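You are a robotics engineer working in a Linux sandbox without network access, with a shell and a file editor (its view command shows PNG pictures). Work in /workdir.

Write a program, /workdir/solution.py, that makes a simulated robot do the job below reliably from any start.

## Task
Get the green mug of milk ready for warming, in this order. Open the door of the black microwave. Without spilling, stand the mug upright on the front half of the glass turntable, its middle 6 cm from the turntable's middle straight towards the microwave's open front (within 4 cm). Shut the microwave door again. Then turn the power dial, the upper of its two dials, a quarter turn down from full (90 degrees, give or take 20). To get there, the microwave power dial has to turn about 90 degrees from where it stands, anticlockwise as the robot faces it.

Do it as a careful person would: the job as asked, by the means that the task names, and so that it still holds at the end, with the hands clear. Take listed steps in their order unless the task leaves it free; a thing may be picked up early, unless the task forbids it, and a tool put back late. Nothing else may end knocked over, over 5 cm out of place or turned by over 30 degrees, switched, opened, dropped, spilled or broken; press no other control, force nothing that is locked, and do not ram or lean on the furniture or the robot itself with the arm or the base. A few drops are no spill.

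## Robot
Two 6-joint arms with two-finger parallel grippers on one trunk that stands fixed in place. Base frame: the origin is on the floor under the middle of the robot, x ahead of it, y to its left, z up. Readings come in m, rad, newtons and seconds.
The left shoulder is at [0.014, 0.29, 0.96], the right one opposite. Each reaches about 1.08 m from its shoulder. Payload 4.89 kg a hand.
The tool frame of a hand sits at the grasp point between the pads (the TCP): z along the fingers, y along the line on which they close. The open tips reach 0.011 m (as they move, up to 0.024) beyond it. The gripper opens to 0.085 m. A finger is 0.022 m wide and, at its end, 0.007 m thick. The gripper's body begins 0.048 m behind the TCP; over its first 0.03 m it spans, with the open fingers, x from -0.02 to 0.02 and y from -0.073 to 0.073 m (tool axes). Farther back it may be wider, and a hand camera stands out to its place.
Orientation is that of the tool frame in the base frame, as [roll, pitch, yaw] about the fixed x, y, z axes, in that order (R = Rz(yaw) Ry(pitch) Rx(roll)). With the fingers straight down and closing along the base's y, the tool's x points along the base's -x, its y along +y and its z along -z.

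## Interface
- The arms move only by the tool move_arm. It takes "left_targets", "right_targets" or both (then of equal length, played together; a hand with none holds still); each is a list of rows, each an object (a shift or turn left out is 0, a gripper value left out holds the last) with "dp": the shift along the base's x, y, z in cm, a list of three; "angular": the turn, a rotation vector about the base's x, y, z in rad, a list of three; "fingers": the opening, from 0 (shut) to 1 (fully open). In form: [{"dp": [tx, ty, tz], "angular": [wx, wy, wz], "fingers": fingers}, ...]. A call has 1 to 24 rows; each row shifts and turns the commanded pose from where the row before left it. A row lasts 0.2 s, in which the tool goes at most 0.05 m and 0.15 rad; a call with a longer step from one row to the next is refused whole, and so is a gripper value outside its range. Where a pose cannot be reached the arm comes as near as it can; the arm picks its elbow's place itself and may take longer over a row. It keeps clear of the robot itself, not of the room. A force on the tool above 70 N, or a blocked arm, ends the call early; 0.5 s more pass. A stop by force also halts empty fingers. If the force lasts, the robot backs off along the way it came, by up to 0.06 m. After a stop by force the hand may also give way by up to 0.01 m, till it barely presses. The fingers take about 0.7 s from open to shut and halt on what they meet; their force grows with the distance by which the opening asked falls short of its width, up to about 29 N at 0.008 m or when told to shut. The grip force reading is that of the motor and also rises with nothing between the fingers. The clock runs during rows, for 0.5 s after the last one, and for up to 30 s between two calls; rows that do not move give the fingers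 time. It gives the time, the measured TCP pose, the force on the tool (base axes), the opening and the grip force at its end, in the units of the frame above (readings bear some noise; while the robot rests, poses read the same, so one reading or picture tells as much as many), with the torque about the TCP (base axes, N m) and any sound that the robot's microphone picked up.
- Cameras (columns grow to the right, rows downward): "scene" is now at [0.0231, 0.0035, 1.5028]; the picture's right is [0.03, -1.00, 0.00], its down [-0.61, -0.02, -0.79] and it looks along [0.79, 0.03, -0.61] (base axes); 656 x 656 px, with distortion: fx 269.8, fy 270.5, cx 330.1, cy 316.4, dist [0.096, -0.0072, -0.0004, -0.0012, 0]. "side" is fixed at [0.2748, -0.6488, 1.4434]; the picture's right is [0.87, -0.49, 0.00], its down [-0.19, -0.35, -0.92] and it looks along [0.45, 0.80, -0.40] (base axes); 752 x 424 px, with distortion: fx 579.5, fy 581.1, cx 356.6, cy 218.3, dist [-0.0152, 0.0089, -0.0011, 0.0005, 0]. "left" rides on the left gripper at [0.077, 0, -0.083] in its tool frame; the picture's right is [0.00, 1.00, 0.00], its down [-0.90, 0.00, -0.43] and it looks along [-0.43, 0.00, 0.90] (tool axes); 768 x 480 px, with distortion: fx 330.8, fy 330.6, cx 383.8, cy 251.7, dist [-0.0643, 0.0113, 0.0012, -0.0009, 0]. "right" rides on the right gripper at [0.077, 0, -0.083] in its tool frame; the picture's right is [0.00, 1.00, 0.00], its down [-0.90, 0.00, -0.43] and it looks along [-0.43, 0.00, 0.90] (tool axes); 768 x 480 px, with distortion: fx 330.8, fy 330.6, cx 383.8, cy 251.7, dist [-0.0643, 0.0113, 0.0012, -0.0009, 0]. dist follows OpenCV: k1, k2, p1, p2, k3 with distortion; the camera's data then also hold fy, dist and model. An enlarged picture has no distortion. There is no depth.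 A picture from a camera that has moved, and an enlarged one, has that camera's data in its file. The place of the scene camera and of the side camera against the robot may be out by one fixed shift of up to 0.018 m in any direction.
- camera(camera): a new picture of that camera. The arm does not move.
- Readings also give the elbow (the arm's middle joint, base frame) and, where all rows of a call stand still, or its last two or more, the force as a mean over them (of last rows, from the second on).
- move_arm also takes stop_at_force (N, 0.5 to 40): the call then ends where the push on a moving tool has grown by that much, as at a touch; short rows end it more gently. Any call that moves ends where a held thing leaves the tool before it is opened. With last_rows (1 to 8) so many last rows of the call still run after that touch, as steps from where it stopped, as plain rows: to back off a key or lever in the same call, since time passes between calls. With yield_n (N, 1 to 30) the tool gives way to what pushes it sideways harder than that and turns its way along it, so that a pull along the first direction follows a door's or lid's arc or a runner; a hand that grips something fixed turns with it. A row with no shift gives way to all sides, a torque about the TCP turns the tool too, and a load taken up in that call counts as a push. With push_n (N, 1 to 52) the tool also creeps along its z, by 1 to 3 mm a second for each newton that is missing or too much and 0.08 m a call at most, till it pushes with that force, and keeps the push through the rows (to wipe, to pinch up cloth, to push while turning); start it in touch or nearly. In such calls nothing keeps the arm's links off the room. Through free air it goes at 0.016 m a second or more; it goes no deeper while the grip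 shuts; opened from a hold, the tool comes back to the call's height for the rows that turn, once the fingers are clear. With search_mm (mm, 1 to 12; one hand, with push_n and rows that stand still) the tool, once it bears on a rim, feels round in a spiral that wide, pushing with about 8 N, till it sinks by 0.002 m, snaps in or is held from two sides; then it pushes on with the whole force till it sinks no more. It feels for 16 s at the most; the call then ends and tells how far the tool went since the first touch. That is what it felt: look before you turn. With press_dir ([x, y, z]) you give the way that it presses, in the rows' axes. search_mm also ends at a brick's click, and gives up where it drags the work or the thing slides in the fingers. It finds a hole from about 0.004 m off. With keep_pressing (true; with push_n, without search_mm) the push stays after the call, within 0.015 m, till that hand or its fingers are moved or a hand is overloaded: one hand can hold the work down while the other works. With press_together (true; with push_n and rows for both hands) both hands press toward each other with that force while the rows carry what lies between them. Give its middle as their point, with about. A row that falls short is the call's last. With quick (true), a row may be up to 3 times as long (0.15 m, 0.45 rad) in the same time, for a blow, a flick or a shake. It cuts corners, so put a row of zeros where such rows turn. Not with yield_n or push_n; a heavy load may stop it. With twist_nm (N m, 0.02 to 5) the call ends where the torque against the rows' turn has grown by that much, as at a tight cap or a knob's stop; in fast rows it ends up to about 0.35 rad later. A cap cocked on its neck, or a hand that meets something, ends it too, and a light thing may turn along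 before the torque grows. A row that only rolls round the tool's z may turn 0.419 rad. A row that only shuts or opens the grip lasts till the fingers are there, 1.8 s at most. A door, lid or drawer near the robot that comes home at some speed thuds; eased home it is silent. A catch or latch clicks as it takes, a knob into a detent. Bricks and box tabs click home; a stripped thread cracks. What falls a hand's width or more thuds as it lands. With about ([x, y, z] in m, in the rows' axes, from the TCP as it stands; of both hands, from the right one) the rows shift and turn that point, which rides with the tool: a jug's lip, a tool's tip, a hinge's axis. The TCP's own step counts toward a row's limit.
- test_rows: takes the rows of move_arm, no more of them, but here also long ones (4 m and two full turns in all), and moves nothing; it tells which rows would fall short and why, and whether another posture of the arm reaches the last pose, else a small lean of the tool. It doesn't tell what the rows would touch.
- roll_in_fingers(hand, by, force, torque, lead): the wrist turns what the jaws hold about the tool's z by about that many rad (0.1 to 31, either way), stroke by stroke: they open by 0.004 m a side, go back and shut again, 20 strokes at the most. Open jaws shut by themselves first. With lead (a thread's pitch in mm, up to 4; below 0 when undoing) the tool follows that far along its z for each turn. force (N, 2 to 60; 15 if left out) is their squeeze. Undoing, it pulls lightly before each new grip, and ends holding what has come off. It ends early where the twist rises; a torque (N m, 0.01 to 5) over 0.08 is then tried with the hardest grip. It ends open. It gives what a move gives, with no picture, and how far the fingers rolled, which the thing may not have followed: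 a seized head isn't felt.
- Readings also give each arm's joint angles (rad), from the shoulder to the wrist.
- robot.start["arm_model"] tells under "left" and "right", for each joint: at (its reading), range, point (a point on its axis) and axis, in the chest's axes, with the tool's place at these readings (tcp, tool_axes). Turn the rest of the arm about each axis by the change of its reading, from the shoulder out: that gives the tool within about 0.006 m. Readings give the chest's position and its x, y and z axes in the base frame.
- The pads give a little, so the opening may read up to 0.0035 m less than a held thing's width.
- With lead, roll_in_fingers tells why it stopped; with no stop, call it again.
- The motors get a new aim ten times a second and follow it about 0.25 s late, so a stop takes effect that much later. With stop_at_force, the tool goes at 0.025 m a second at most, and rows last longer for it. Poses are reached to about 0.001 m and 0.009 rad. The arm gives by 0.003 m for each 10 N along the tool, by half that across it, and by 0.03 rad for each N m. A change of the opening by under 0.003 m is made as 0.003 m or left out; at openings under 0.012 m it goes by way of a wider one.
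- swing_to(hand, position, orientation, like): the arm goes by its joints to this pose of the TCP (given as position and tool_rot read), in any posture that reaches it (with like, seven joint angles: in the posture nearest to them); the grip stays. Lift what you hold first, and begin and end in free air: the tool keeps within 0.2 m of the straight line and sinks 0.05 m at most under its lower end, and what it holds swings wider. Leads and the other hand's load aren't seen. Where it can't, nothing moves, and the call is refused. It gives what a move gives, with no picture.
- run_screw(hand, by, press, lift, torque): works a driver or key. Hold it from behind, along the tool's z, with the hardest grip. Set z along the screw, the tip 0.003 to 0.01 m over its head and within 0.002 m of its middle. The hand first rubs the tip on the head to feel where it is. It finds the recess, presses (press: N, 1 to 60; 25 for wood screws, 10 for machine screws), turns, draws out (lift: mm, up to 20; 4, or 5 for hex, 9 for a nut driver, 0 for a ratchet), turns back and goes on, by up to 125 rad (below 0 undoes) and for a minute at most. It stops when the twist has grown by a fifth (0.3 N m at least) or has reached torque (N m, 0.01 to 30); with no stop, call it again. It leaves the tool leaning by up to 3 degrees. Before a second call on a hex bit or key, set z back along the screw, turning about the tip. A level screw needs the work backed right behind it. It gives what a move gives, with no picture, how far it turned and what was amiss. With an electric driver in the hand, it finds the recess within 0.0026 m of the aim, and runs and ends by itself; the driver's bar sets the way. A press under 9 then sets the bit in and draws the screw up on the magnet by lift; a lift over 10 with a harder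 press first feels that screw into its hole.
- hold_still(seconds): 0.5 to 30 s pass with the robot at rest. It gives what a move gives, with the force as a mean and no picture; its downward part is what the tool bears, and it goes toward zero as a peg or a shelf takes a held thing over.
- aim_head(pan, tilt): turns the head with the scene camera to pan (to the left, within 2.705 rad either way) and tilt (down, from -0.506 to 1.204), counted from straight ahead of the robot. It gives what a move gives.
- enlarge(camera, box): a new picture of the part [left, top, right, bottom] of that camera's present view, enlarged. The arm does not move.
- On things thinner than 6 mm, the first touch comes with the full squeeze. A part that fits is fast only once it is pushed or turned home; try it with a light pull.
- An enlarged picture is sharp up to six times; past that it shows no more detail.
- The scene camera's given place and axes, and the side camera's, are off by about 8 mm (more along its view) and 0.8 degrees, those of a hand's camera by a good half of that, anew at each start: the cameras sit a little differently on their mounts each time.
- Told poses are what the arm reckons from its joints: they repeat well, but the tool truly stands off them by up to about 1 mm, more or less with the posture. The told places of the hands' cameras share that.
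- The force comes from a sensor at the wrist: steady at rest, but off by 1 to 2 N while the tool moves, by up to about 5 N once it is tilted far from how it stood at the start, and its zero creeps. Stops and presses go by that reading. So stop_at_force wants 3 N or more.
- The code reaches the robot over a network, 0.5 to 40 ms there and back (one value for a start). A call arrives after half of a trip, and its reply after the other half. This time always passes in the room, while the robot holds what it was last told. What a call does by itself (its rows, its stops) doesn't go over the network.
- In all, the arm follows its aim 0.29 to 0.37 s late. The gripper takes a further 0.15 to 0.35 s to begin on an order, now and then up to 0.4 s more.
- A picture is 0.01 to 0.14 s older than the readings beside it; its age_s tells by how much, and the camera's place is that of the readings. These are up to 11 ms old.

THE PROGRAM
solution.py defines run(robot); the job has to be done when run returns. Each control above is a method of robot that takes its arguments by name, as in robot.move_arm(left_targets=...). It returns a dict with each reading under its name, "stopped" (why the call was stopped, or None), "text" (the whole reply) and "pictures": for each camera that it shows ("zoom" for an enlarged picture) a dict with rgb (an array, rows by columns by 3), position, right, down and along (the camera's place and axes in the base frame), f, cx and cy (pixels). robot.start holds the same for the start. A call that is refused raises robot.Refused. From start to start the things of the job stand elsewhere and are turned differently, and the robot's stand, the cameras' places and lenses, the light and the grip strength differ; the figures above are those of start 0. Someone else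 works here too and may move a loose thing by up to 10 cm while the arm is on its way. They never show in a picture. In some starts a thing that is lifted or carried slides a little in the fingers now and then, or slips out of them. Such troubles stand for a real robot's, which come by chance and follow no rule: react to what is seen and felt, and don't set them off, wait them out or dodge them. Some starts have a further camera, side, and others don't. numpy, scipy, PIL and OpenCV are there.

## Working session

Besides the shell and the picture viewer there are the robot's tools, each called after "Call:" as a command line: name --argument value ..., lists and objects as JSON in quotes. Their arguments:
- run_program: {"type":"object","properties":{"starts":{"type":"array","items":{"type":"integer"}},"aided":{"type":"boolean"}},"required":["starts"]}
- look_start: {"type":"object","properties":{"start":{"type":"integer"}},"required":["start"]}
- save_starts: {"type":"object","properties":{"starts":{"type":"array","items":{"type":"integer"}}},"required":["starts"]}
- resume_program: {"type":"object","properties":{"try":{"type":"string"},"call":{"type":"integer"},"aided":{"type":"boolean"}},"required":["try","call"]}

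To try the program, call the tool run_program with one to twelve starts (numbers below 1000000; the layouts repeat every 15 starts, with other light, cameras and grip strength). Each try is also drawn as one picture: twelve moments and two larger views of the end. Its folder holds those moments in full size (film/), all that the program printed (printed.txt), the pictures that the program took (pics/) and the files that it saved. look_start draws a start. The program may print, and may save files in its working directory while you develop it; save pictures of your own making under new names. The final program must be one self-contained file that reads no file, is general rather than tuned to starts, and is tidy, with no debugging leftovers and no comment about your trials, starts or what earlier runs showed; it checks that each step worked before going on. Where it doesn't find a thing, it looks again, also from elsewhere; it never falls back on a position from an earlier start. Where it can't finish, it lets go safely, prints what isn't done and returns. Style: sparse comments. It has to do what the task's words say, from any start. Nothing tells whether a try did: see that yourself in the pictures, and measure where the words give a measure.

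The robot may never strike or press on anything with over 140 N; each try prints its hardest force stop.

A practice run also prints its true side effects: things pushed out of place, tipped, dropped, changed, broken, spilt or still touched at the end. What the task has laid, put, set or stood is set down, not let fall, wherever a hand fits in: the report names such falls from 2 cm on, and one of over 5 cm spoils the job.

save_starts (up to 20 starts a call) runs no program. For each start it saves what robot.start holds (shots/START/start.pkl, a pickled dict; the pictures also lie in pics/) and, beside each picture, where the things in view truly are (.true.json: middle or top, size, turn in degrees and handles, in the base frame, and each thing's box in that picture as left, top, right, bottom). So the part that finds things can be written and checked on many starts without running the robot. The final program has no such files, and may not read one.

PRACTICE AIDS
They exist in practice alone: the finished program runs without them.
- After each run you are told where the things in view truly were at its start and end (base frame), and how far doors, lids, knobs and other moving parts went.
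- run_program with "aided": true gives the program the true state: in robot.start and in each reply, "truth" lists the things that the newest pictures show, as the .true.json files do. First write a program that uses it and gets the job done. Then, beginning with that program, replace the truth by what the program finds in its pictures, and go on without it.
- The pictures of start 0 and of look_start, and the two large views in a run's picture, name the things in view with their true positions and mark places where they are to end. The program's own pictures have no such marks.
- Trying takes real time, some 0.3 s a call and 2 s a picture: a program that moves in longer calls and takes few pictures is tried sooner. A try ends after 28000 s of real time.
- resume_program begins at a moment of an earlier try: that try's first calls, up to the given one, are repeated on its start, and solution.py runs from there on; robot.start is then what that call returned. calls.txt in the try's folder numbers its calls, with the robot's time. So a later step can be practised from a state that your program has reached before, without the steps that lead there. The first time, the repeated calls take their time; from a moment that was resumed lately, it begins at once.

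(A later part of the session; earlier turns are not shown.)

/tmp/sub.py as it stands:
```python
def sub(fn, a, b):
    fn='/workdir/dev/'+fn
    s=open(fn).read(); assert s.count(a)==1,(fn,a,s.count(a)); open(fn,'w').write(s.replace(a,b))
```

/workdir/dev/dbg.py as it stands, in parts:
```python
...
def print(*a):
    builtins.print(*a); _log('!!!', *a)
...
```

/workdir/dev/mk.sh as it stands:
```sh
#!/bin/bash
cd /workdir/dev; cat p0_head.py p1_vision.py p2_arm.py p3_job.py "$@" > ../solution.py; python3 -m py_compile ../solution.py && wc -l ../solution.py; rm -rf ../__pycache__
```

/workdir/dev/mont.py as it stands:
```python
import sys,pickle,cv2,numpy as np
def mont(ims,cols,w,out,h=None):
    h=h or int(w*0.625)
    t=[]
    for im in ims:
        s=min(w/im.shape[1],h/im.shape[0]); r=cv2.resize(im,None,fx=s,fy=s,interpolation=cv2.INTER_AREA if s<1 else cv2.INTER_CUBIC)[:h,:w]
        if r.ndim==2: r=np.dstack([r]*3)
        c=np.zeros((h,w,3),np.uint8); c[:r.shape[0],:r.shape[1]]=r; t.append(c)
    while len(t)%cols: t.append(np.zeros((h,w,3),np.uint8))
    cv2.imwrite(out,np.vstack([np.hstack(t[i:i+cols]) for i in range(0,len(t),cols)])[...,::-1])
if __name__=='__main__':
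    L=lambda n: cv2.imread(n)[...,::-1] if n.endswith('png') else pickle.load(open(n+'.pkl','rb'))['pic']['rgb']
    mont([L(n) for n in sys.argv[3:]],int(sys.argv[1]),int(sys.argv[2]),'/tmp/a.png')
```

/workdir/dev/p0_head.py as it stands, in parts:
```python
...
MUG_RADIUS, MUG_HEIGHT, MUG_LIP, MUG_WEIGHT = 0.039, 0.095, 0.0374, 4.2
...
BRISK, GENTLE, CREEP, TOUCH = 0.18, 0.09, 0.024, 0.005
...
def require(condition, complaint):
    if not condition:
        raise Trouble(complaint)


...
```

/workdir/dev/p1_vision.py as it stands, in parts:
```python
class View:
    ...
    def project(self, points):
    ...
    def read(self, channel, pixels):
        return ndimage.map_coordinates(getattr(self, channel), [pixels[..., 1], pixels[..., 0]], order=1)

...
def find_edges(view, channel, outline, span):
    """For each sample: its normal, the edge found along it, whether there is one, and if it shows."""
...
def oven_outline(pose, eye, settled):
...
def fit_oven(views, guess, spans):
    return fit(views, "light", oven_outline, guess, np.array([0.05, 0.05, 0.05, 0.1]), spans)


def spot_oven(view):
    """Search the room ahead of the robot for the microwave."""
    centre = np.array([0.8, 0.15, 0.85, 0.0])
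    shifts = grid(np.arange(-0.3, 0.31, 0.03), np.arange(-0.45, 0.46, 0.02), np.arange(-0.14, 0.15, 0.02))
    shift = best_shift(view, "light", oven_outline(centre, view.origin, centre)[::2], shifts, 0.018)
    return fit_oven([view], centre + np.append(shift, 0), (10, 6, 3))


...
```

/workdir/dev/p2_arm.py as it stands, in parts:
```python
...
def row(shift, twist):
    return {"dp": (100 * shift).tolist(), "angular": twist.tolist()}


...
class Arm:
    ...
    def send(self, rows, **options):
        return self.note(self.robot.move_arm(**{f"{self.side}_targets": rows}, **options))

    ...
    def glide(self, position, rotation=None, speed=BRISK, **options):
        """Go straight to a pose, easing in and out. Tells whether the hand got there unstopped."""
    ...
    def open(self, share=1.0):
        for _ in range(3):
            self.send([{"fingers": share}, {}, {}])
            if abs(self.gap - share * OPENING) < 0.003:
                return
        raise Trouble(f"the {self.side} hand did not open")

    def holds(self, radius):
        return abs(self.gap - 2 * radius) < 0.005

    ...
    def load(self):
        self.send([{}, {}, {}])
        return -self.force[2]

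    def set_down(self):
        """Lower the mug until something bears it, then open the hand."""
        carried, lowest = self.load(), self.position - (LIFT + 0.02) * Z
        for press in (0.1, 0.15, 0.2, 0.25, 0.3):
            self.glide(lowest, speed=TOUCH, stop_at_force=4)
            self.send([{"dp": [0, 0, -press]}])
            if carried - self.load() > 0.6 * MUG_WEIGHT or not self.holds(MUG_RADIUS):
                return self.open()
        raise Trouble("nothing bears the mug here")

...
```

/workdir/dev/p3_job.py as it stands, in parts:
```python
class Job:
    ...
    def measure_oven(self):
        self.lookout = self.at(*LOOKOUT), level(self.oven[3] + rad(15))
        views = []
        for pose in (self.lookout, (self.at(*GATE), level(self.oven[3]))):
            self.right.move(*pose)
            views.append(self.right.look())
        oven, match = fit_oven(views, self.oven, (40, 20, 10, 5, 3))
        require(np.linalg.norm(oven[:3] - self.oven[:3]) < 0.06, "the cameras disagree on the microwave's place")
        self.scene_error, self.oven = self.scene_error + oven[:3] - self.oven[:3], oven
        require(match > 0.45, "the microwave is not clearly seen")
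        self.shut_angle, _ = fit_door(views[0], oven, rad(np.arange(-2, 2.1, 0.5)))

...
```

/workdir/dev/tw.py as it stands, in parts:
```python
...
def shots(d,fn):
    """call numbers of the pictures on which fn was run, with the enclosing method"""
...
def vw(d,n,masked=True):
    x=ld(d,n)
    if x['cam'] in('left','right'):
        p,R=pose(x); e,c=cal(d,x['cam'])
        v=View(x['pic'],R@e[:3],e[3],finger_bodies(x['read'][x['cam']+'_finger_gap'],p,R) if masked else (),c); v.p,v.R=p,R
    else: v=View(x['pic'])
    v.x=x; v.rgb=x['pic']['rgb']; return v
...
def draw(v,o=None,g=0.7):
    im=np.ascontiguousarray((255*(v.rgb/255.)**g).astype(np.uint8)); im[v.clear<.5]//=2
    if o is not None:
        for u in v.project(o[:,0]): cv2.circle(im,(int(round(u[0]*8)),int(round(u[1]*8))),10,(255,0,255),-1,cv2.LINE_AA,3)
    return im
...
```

Call:
run_program --starts '[3,12,26]' --aided true

```text
start 3: the program ran to its end; ended at 345 s after 216 calls; force stops 0; side effects: none; picture: runs/013_start3/film.png
truly, at the start (base frame, m): microwave door middle [0.688, -0.194, 0.991], turned to 0.0 degrees (shut 0.0, open 100.0); mug middle [0.617, 0.269, 0.957], turned 174.0 degrees; microwave power dial middle [0.66, -0.423, 1.044], turned to 180.0 degrees (shut 0.0, open 180.0); microwave timer dial middle [0.66, -0.423, 0.947], turned to 0.0 degrees (shut 0.0, open 300.0)
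truly, at the end (base frame, m): microwave door middle [0.688, -0.194, 0.991], turned to -0.0 degrees (shut 0.0, open 100.0); mug middle [0.799, -0.202, 0.949], turned 0.0 degrees; microwave plate top [0.854, -0.202, 0.902], turned -91.0 degrees; microwave power dial middle [0.66, -0.423, 1.044], turned to 91.2 degrees (shut 0.0, open 180.0); microwave timer dial middle [0.66, -0.423, 0.947], turned to 0.0 degrees (shut 0.0, open 300.0); colander middle [0.688, 0.518, 0.972], turned 100.0 degrees; microwave turntable middle [0.854, -0.202, 0.898], turned to -0.7 degrees (shut 0.0, open 90.0)
truly, parts that move: microwave door turns from 0 (shut) to 100 (open) degrees: 0 at the start, 0 to 90.5 on the way, -0 at the end; microwave power dial turns from 0 (shut) to 180 (open) degrees: 180 at the start, 55.3 to 180 on the way, 91.2 at the end; microwave timer dial turns from 0 (shut) to 300 (open) degrees: 0 at the start, 0 to 0 on the way, 0 at the end; microwave turntable turns from 0 (shut) to 90 (open) degrees: 0 at the start, -0.7 to 0 on the way, -0.7 at the end; kettle lid turns from 0 (shut) to 82 (open) degrees: -0 at the start, -0 to -0 on the way, -0 at the end; kettle switch turns from 0 (shut) to 14 (open) degrees: 0 at the start, 0 to 0 on the way, 0 at the end
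Could not pick up the mug: the mug is not where it was seen.
Could not stand the mug on it: injected.
Could not shut the door: injected.
Could not turn the power dial: the dial has turned by 122 degrees.
The mug is in the microwave, the door is shut and the power is turned down.

start 12: the program ran to its end; ended at 316 s after 198 calls; force stops 0; side effects: none; picture: runs/013_start12/film.png
truly, at the start (base frame, m): microwave door middle [0.888, 0.006, 0.991], turned to 0.0 degrees (shut 0.0, open 100.0); mug middle [0.784, 0.451, 0.957], turned -79.0 degrees; microwave power dial middle [0.86, -0.223, 1.044], turned to 180.0 degrees (shut 0.0, open 180.0); microwave timer dial middle [0.86, -0.223, 0.947], turned to 0.0 degrees (shut 0.0, open 300.0)
truly, at the end (base frame, m): microwave door middle [0.888, 0.006, 0.991], turned to 0.0 degrees (shut 0.0, open 100.0); mug middle [1.0, -0.004, 0.949], turned -3.0 degrees; microwave plate top [1.054, -0.002, 0.902], turned -90.0 degrees; microwave power dial middle [0.86, -0.223, 1.044], turned to 91.4 degrees (shut 0.0, open 180.0); microwave timer dial middle [0.86, -0.223, 0.947], turned to 0.0 degrees (shut 0.0, open 300.0); microwave turntable middle [1.054, -0.002, 0.898], turned to -0.0 degrees (shut 0.0, open 90.0)
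truly, parts that move: microwave door turns from 0 (shut) to 100 (open) degrees: 0 at the start, 0 to 90.2 on the way, 0 at the end; microwave power dial turns from 0 (shut) to 180 (open) degrees: 180 at the start, 55.3 to 180 on the way, 91.4 at the end; microwave timer dial turns from 0 (shut) to 300 (open) degrees: 0 at the start, 0 to 0 on the way, 0 at the end; microwave turntable turns from 0 (shut) to 90 (open) degrees: 0 at the start, 0 to 0.1 on the way, -0 at the end; kettle lid turns from 0 (shut) to 82 (open) degrees: -0 at the start, -0 to -0 on the way, -0 at the end; kettle switch turns from 0 (shut) to 14 (open) degrees: 0 at the start, 0 to 0 on the way, 0 at the end
Could not pick up the mug: the mug is not where it was seen.
Could not stand the mug on it: injected.
Could not shut the door: injected.
Could not turn the power dial: the dial has turned by 122 degrees.
The mug is in the microwave, the door is shut and the power is turned down.

start 26: the program ran to its end; ended at 334 s after 208 calls; force stops 0; side effects: none; picture: runs/013_start26/film.png
truly, at the start (base frame, m): microwave door middle [0.688, 0.006, 0.991], turned to 0.0 degrees (shut 0.0, open 100.0); mug middle [0.673, 0.414, 0.957], turned -167.0 degrees; microwave power dial middle [0.66, -0.223, 1.044], turned to 180.0 degrees (shut 0.0, open 180.0); microwave timer dial middle [0.66, -0.223, 0.947], turned to 0.0 degrees (shut 0.0, open 300.0); kettle switch middle [0.811, 0.411, 0.948], turned to 0.0 degrees (shut 0.0, open 14.0)
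truly, at the end (base frame, m): microwave door middle [0.688, 0.006, 0.991], turned to -0.0 degrees (shut 0.0, open 100.0); mug middle [0.803, -0.005, 0.949], turned -1.0 degrees; microwave plate top [0.854, -0.002, 0.902], turned -90.0 degrees; microwave power dial middle [0.66, -0.223, 1.044], turned to 91.6 degrees (shut 0.0, open 180.0); microwave timer dial middle [0.66, -0.223, 0.947], turned to 0.0 degrees (shut 0.0, open 300.0); microwave turntable middle [0.854, -0.002, 0.898], turned to -0.1 degrees (shut 0.0, open 90.0)
truly, parts that move: microwave door turns from 0 (shut) to 100 (open) degrees: 0 at the start, 0 to 90.4 on the way, -0 at the end; microwave power dial turns from 0 (shut) to 180 (open) degrees: 180 at the start, 55.1 to 180 on the way, 91.6 at the end; microwave timer dial turns from 0 (shut) to 300 (open) degrees: 0 at the start, 0 to 0 on the way, 0 at the end; kettle switch turns from 0 (shut) to 14 (open) degrees: 0 at the start, 0 to 0 on the way, 0 at the end; microwave turntable turns from 0 (shut) to 90 (open) degrees: 0 at the start, -0.1 to 0.1 on the way, -0.1 at the end; kettle lid turns from 0 (shut) to 82 (open) degrees: -0 at the start, -0 to -0 on the way, -0 at the end
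Could not pick up the mug: the mug is not where it was seen.
Could not stand the mug on it: injected.
Could not shut the door: injected.
Could not turn the power dial: the dial has turned by 122 degrees.
The mug is in the microwave, the door is shut and the power is turned down.
```

```bash
cd /workdir; python3 dev/summ.py runs/013_* | grep -v 'FAULT\|Could not'; cd dev; cat > /tmp/fC.py <<'EOF'
FAULTS = dict(lane=1, cavity=-0.002, opening=10)
_gr = Job.measure_oven
def _g(self):
    _gr(self)
    if self.oven[1] > 0.1: FAULTS['noplate'] = 1
Job.measure_oven = _g
EOF
bash mk.sh dbg.py fa.py /tmp/fC.py
```

```text
013_start12 camera:100,100 oven:97,62 door:100,87,52,100 mug:78,67,85,100,75,50,68,74,85,68,73 counte:49 held_m:100,100,100,100,98,100,92,92,72,72 plate:100 dial:93,84,82,86
   hang 44/2 47/2 47/2 47/2 47/1 47/2 47/2 47/3 44/1 47/1 | F fetch8 park_5 open_4 load_4 shut_11 turn_6
    #182 heard: click, click
013_start26 camera:100,93 oven:96,76 door:95,77,52,90 mug:89,72,80,61,78,46,76,76,80,66,78 counte:52 held_m:100,98,100,92,94,94,86,88,70,82,88,72 plate:100 dial:93,84,84,88
   hang 46/2 46/2 46/2 46/2 46/2 46/2 46/2 46/2 45/1 59/1 58/1 46/1 | F fetch6 park_4 open_6 load_5 shut_10 turn_10
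    #192 heard: click, click
013_start3 camera:100,98 oven:90,70 door:97,87,50,100 mug:93,70,85,76,81,39,79,81,92,65,75 counte:48 held_m:100,100,100,100,100,100,98,94,76,86,86,72 plate:83 dial:93,86,88,86
   hang 45/1 46/1 46/1 52/1 53/1 53/1 52/1 53/1 47/1 66/1 66/1 48/1 | F fetch5 park_7 open_6 load_6 shut_13 turn_7
    #200 heard: click, click
1072 ../solution.py
```

Call:
run_program --starts '[3,11]' --aided true

```text
start 3: the program ran to its end; ended at 297 s after 185 calls; force stops 0; side effects: none; picture: runs/014_start3/film.png
truly, at the start (base frame, m): microwave door middle [0.688, -0.194, 0.991], turned to 0.0 degrees (shut 0.0, open 100.0); mug middle [0.617, 0.269, 0.957], turned 174.0 degrees; microwave power dial middle [0.66, -0.423, 1.044], turned to 180.0 degrees (shut 0.0, open 180.0); microwave timer dial middle [0.66, -0.423, 0.947], turned to 0.0 degrees (shut 0.0, open 300.0)
truly, at the end (base frame, m): microwave door middle [0.688, -0.194, 0.991], turned to -0.0 degrees (shut 0.0, open 100.0); mug middle [0.8, -0.202, 0.949], turned -1.0 degrees; microwave plate top [0.854, -0.202, 0.902], turned -90.0 degrees; microwave power dial middle [0.66, -0.423, 1.044], turned to 90.1 degrees (shut 0.0, open 180.0); microwave timer dial middle [0.66, -0.423, 0.947], turned to 0.0 degrees (shut 0.0, open 300.0); colander middle [0.688, 0.518, 0.972], turned 100.0 degrees; microwave turntable middle [0.854, -0.202, 0.898], turned to -0.1 degrees (shut 0.0, open 90.0)
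truly, parts that move: microwave door turns from 0 (shut) to 100 (open) degrees: 0 at the start, 0 to 90.5 on the way, -0 at the end; microwave power dial turns from 0 (shut) to 180 (open) degrees: 180 at the start, 90.1 to 180 on the way, 90.1 at the end; microwave timer dial turns from 0 (shut) to 300 (open) degrees: 0 at the start, 0 to 0 on the way, 0 at the end; microwave turntable turns from 0 (shut) to 90 (open) degrees: 0 at the start, -0.1 to 0 on the way, -0.1 at the end; kettle lid turns from 0 (shut) to 82 (open) degrees: -0 at the start, -0 to -0 on the way, -0 at the end; kettle switch turns from 0 (shut) to 14 (open) degrees: 0 at the start, 0 to 0 on the way, 0 at the end
Could not carry it past the door: injected.
Could not open the door: injected.
Could not stand the mug on it: injected.
The mug is in the microwave, the door is shut and the power is turned down.

start 11: the program ran to its end; ended at 216 s after 133 calls; force stops 0; side effects: none; picture: runs/014_start11/film.png
truly, at the start (base frame, m): microwave door middle [0.688, 0.006, 0.991], turned to 0.0 degrees (shut 0.0, open 100.0); mug middle [0.673, 0.414, 0.957], turned -167.0 degrees; microwave power dial middle [0.66, -0.223, 1.044], turned to 180.0 degrees (shut 0.0, open 180.0); microwave timer dial middle [0.66, -0.223, 0.947], turned to 0.0 degrees (shut 0.0, open 300.0)
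truly, at the end (base frame, m): microwave door middle [0.502, 0.165, 0.991], turned to 90.2 degrees (shut 0.0, open 100.0); mug middle [0.604, -0.267, 0.897], turned 0.0 degrees; microwave plate top [0.854, -0.002, 0.902], turned -90.0 degrees; microwave power dial middle [0.66, -0.223, 1.044], turned to 180.0 degrees (shut 0.0, open 180.0); microwave timer dial middle [0.66, -0.223, 0.947], turned to 0.0 degrees (shut 0.0, open 300.0); microwave turntable middle [0.854, -0.002, 0.898], turned to 0.0 degrees (shut 0.0, open 90.0)
truly, parts that move: microwave door turns from 0 (shut) to 100 (open) degrees: 0 at the start, 0 to 90.2 on the way, 90.2 at the end; microwave power dial turns from 0 (shut) to 180 (open) degrees: 180 at the start, 180 to 180 on the way, 180 at the end; microwave timer dial turns from 0 (shut) to 300 (open) degrees: 0 at the start, 0 to 0 on the way, 0 at the end; microwave turntable turns from 0 (shut) to 90 (open) degrees: 0 at the start, 0 to 0 on the way, 0 at the end; kettle switch turns from 0 (shut) to 14 (open) degrees: 0 at the start, 0 to 0 on the way, 0 at the end; kettle lid turns from 0 (shut) to 82 (open) degrees: -0 at the start, -0 to -0 on the way, -0 at the end
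Could not carry it past the door: injected.
Could not open the door: injected.
Could not find the turntable: injected.
Could not find the turntable: injected.
Not done: find the turntable, stand the mug on it, shut the door, turn the power dial
```

```bash
cd /workdir; for s in 3 26; do sed -n '/FAULT misplace/,/^shut_door/p' runs/013_start$s/log.txt | sed -n '/^lift_mug/,/^leave/p' | grep -v '^check' | cut -c1-125; done; cat > /tmp/v1.py <<'EOF'
exec(open('/workdir/dev/tw.py').read())
ims=[]
for d in ('runs/009_start11','runs/009_start12'):
    sh=[n for n,s in shots(d,'fit_oven')]
    o,m=spot_oven(vw(d,sh[0])); V=[vw(d,sh[1]-2),vw(d,sh[1])]
    o,m=fit_oven(V,o,(40,20,10,5,3)); print(o*1000,m)
    for v in V:
        ol=oven_outline(o,v.origin,o); ac,e,g,s=find_edges(v,'light',ol,3)
        im=draw(v,None,0.55)
        for u,gg,ss in zip(v.project(ol[:,0]),g,s):
            if ss: cv2.circle(im,(int(u[0]),int(u[1])),2,(0,255,0) if gg else (255,0,0),-1)
        ims.append(im)
mont(ims,2,700,'/tmp/a.png')
EOF
python3 /tmp/v1.py
```

```text
lift_mug
  #126 camera {'camera': 'right'} ('TRUE', array([ 0.749, -0.18 ]), [0.902, 0.997], 0.0, 0)
      fit_held_mug (array([ 0.7491, -0.1794,  0.9994]), np.float64(0.018952687787523913), np.float64(0.76)) 0.0s
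  #127 move r t 201.0 [0.75, -0.1797, 0.951] F [-1.4, -2.0, -1.2] gap 0.0851
  #128 move r t 203.1 [0.7498, -0.1798, 0.9501] F [-0.6, -1.7, -1.5] gap 0.0764
  #129 move r t 205.9 [0.7496, -0.1795, 0.9712] F [-0.7, -2.3, 0.5] gap 0.0775
  #130 camera {'camera': 'right'} ('TRUE', array([ 0.749 , -0.1797]), [0.902, 0.997], 2.0, 0)
      fit_held_mug (array([ 0.7487, -0.179 ,  1.0003]), np.float64(0.011347206278527528), np.float64(0.86)) 0.0s
  #131 move r t 207.2 [0.7496, -0.1794, 0.9712] F [-0.7, -2.1, 0.7] gap 0.0773
  #132 move r t 208.4 [0.7496, -0.1794, 0.9712] F [-0.5, -2.0, 0.3] gap 0.0773 stopped in row 4 (right hand): the force on th
  #133 move r t 209.2 [0.7496, -0.1794, 0.9712] F [0.1, -2.3, -1.2] gap 0.0773
  #134 move r t 210.5 [0.7496, -0.1794, 0.9712] F [-1.1, -1.9, -2.1] gap 0.0773
  #135 move r t 211.6 [0.7497, -0.1794, 0.9712] F [-0.7, -1.8, -4.5] gap 0.0773 stopped in row 3 (right hand): the force on t
  #136 move r t 212.4 [0.7496, -0.1794, 0.9712] F [-2.1, -2.1, -0.2] gap 0.0773
  #137 move r t 213.7 [0.7496, -0.1793, 0.9711] F [-2.8, -1.9, 3.0] gap 0.0773
  #138 move r t 215.1 [0.7496, -0.1792, 0.9711] F [-0.9, -2.0, -1.4] gap 0.0773 stopped in row 5 (right hand): the force on t
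  #139 move r t 215.9 [0.7496, -0.1792, 0.9711] F [-0.6, -2.2, 2.3] gap 0.0773
  #140 move r t 217.2 [0.7497, -0.1792, 0.9711] F [-1.9, -2.0, 0.7] gap 0.0773
  #141 move r t 218.2 [0.7497, -0.1791, 0.9711] F [-0.7, -1.6, -0.8] gap 0.0773 stopped in row 2 (right hand): the force on t
  #142 move r t 219.0 [0.7497, -0.1791, 0.9711] F [-1.0, -2.0, 1.9] gap 0.0773
  #143 move r t 220.2 [0.7497, -0.179, 0.9711] F [-1.0, -2.0, 3.3] gap 0.0773
  #144 move r t 222.7 [0.7497, -0.179, 0.9711] F [-0.7, -1.7, -2.1] gap 0.0851
  #145 camera {'camera': 'right'} ('TRUE', array([ 0.749 , -0.1793]), [0.902, 0.997], 1.0, 0)
      fit_held_mug (array([ 0.7488, -0.1785,  1.0004]), np.float64(0.012829922149162355), np.float64(0.86)) 0.0s
  #146 move r t 224.8 [0.7498, -0.1791, 0.949] F [-0.7, -2.0, -1.4] gap 0.0851
  #147 move r t 226.7 [0.7497, -0.1791, 0.949] F [1.0, -2.1, -0.4] gap 0.0764
  #148 move r t 228.5 [0.7495, -0.179, 0.9678] F [-0.3, -2.1, -6.0] gap 0.0764
  #149 camera {'camera': 'right'} ('TRUE', array([ 0.748 , -0.1793]), [0.916, 1.013], 1.0, 1)
      fit_held_mug (array([ 0.7463, -0.1786,  1.0149]), np.float64(0.024943696517855732), np.float64(0.72)) 0.0s
  #150 move r t 231.4 [0.7814, -0.2018, 0.9678] F [-1.1, -1.7, -5.4] gap 0.0764
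leave_mug
lift_mug
  #127 camera {'camera': 'right'} ('TRUE', array([0.752, 0.016]), [0.902, 0.997], 0.0, 0)
      fit_held_mug (array([0.7524, 0.0159, 0.999 ]), np.float64(0.011536208463496036), np.float64(0.7)) 0.0s
  #128 move r t 201.6 [0.7529, 0.0163, 0.9498] F [-1.8, -0.9, 3.2] gap 0.0853
  #129 move r t 203.6 [0.7529, 0.0162, 0.9498] F [-1.3, -0.7, 3.1] gap 0.0765
  #130 move r t 205.5 [0.7529, 0.0161, 0.9689] F [-1.9, -1.0, -0.7] gap 0.0772
  #131 camera {'camera': 'right'} ('TRUE', array([0.753 , 0.0157]), [0.907, 1.003], -2.0, 0)
      fit_held_mug (array([0.7534, 0.0165, 1.0048]), np.float64(0.010461963340613223), np.float64(0.82)) 0.0s
  #132 move r t 206.8 [0.7529, 0.0161, 0.9691] F [-1.9, -1.1, -0.8] gap 0.0772
  #133 move r t 209.3 [0.7525, 0.0158, 0.9638] F [-1.9, -0.8, 0.4] gap 0.0772 stopped in row 10 (right hand): the force on th
  #134 move r t 210.2 [0.7525, 0.0158, 0.9637] F [-3.0, -1.4, 2.8] gap 0.0772
  #135 move r t 211.5 [0.7525, 0.0158, 0.9637] F [-2.3, -0.6, 2.5] gap 0.0772
  #136 move r t 212.9 [0.7526, 0.0157, 0.9626] F [-1.6, -1.0, 3.3] gap 0.0853
  #137 camera {'camera': 'right'} ('TRUE', array([0.753 , 0.0153]), [0.902, 0.997], -1.0, 0)
      fit_held_mug (array([0.7529, 0.0161, 0.9993]), np.float64(0.010831041717617099), np.float64(0.88)) 0.0s
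  #138 move r t 214.7 [0.7526, 0.0158, 0.9498] F [-1.8, -1.1, 3.7] gap 0.0853
  #139 move r t 216.5 [0.7526, 0.0158, 0.95] F [-2.6, -1.2, 3.6] gap 0.0765
  #140 move r t 218.4 [0.7526, 0.0158, 0.9691] F [-1.9, -1.2, -1.1] gap 0.0765
  #141 camera {'camera': 'right'} ('TRUE', array([0.753 , 0.0153]), [0.921, 1.016], -1.0, 0)
      fit_held_mug (array([0.7533, 0.0161, 1.0182]), np.float64(0.014271216436065383), np.float64(0.72)) 0.0s
  #142 move r t 221.1 [0.7837, -0.0045, 0.9695] F [-1.7, -0.5, -0.6] gap 0.0765
leave_mug
[674.  178.2 856.5  -1.6] 0.5930735930735931
[874.8 177.3 856.   -4.7] 0.6062717770034843
```

View /tmp/a.png

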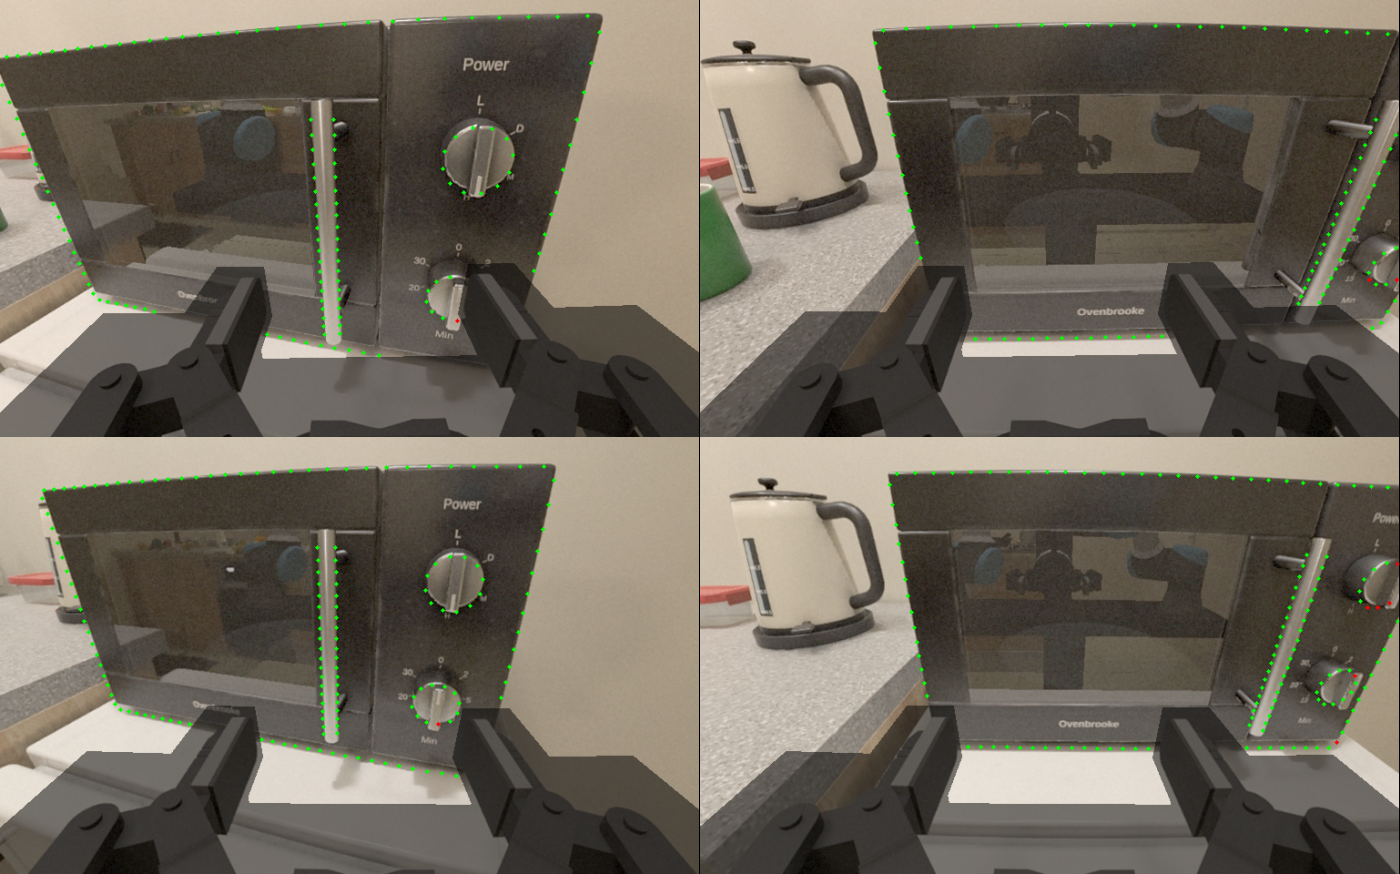

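```bash
cd /workdir/dev; python3 - <<'EOF'
exec(open('/tmp/sub.py').read())
sub('p2_arm.py','''        for press in (0.1, 0.15, 0.2, 0.25, 0.3):
            self.glide(lowest, speed=TOUCH, stop_at_force=4)
            self.send([{"dp": [0, 0, -press]}])
            if carried - self.load() > 0.6 * MUG_WEIGHT or not self.holds(MUG_RADIUS):
''','''        for press in (0.001, 0.002, 0.003, 0.003):
            self.glide(lowest, speed=TOUCH, stop_at_force=4)
            aim = self.position[2] - press
            self.send([row(-press * Z, np.zeros(3))])
            relieved = carried - self.load() > 0.6 * MUG_WEIGHT
            if relieved or self.position[2] - aim > 0.0025 or not self.holds(MUG_RADIUS):
''')
sub('p3_job.py','require(match > 0.45, "the microwave is not clearly seen")','require(match > 0.4, "the microwave is not clearly seen")')
EOF
bash mk.sh dbg.py; cd ..; cat runs/*/pics/000_*.json shots/*/pics/*[et].json 2>/dev/null | grep -o '"model": *"[^"]*"' | sort | uniq -c
```

```text
1008 ../solution.py
    312 "model": "radial"
```

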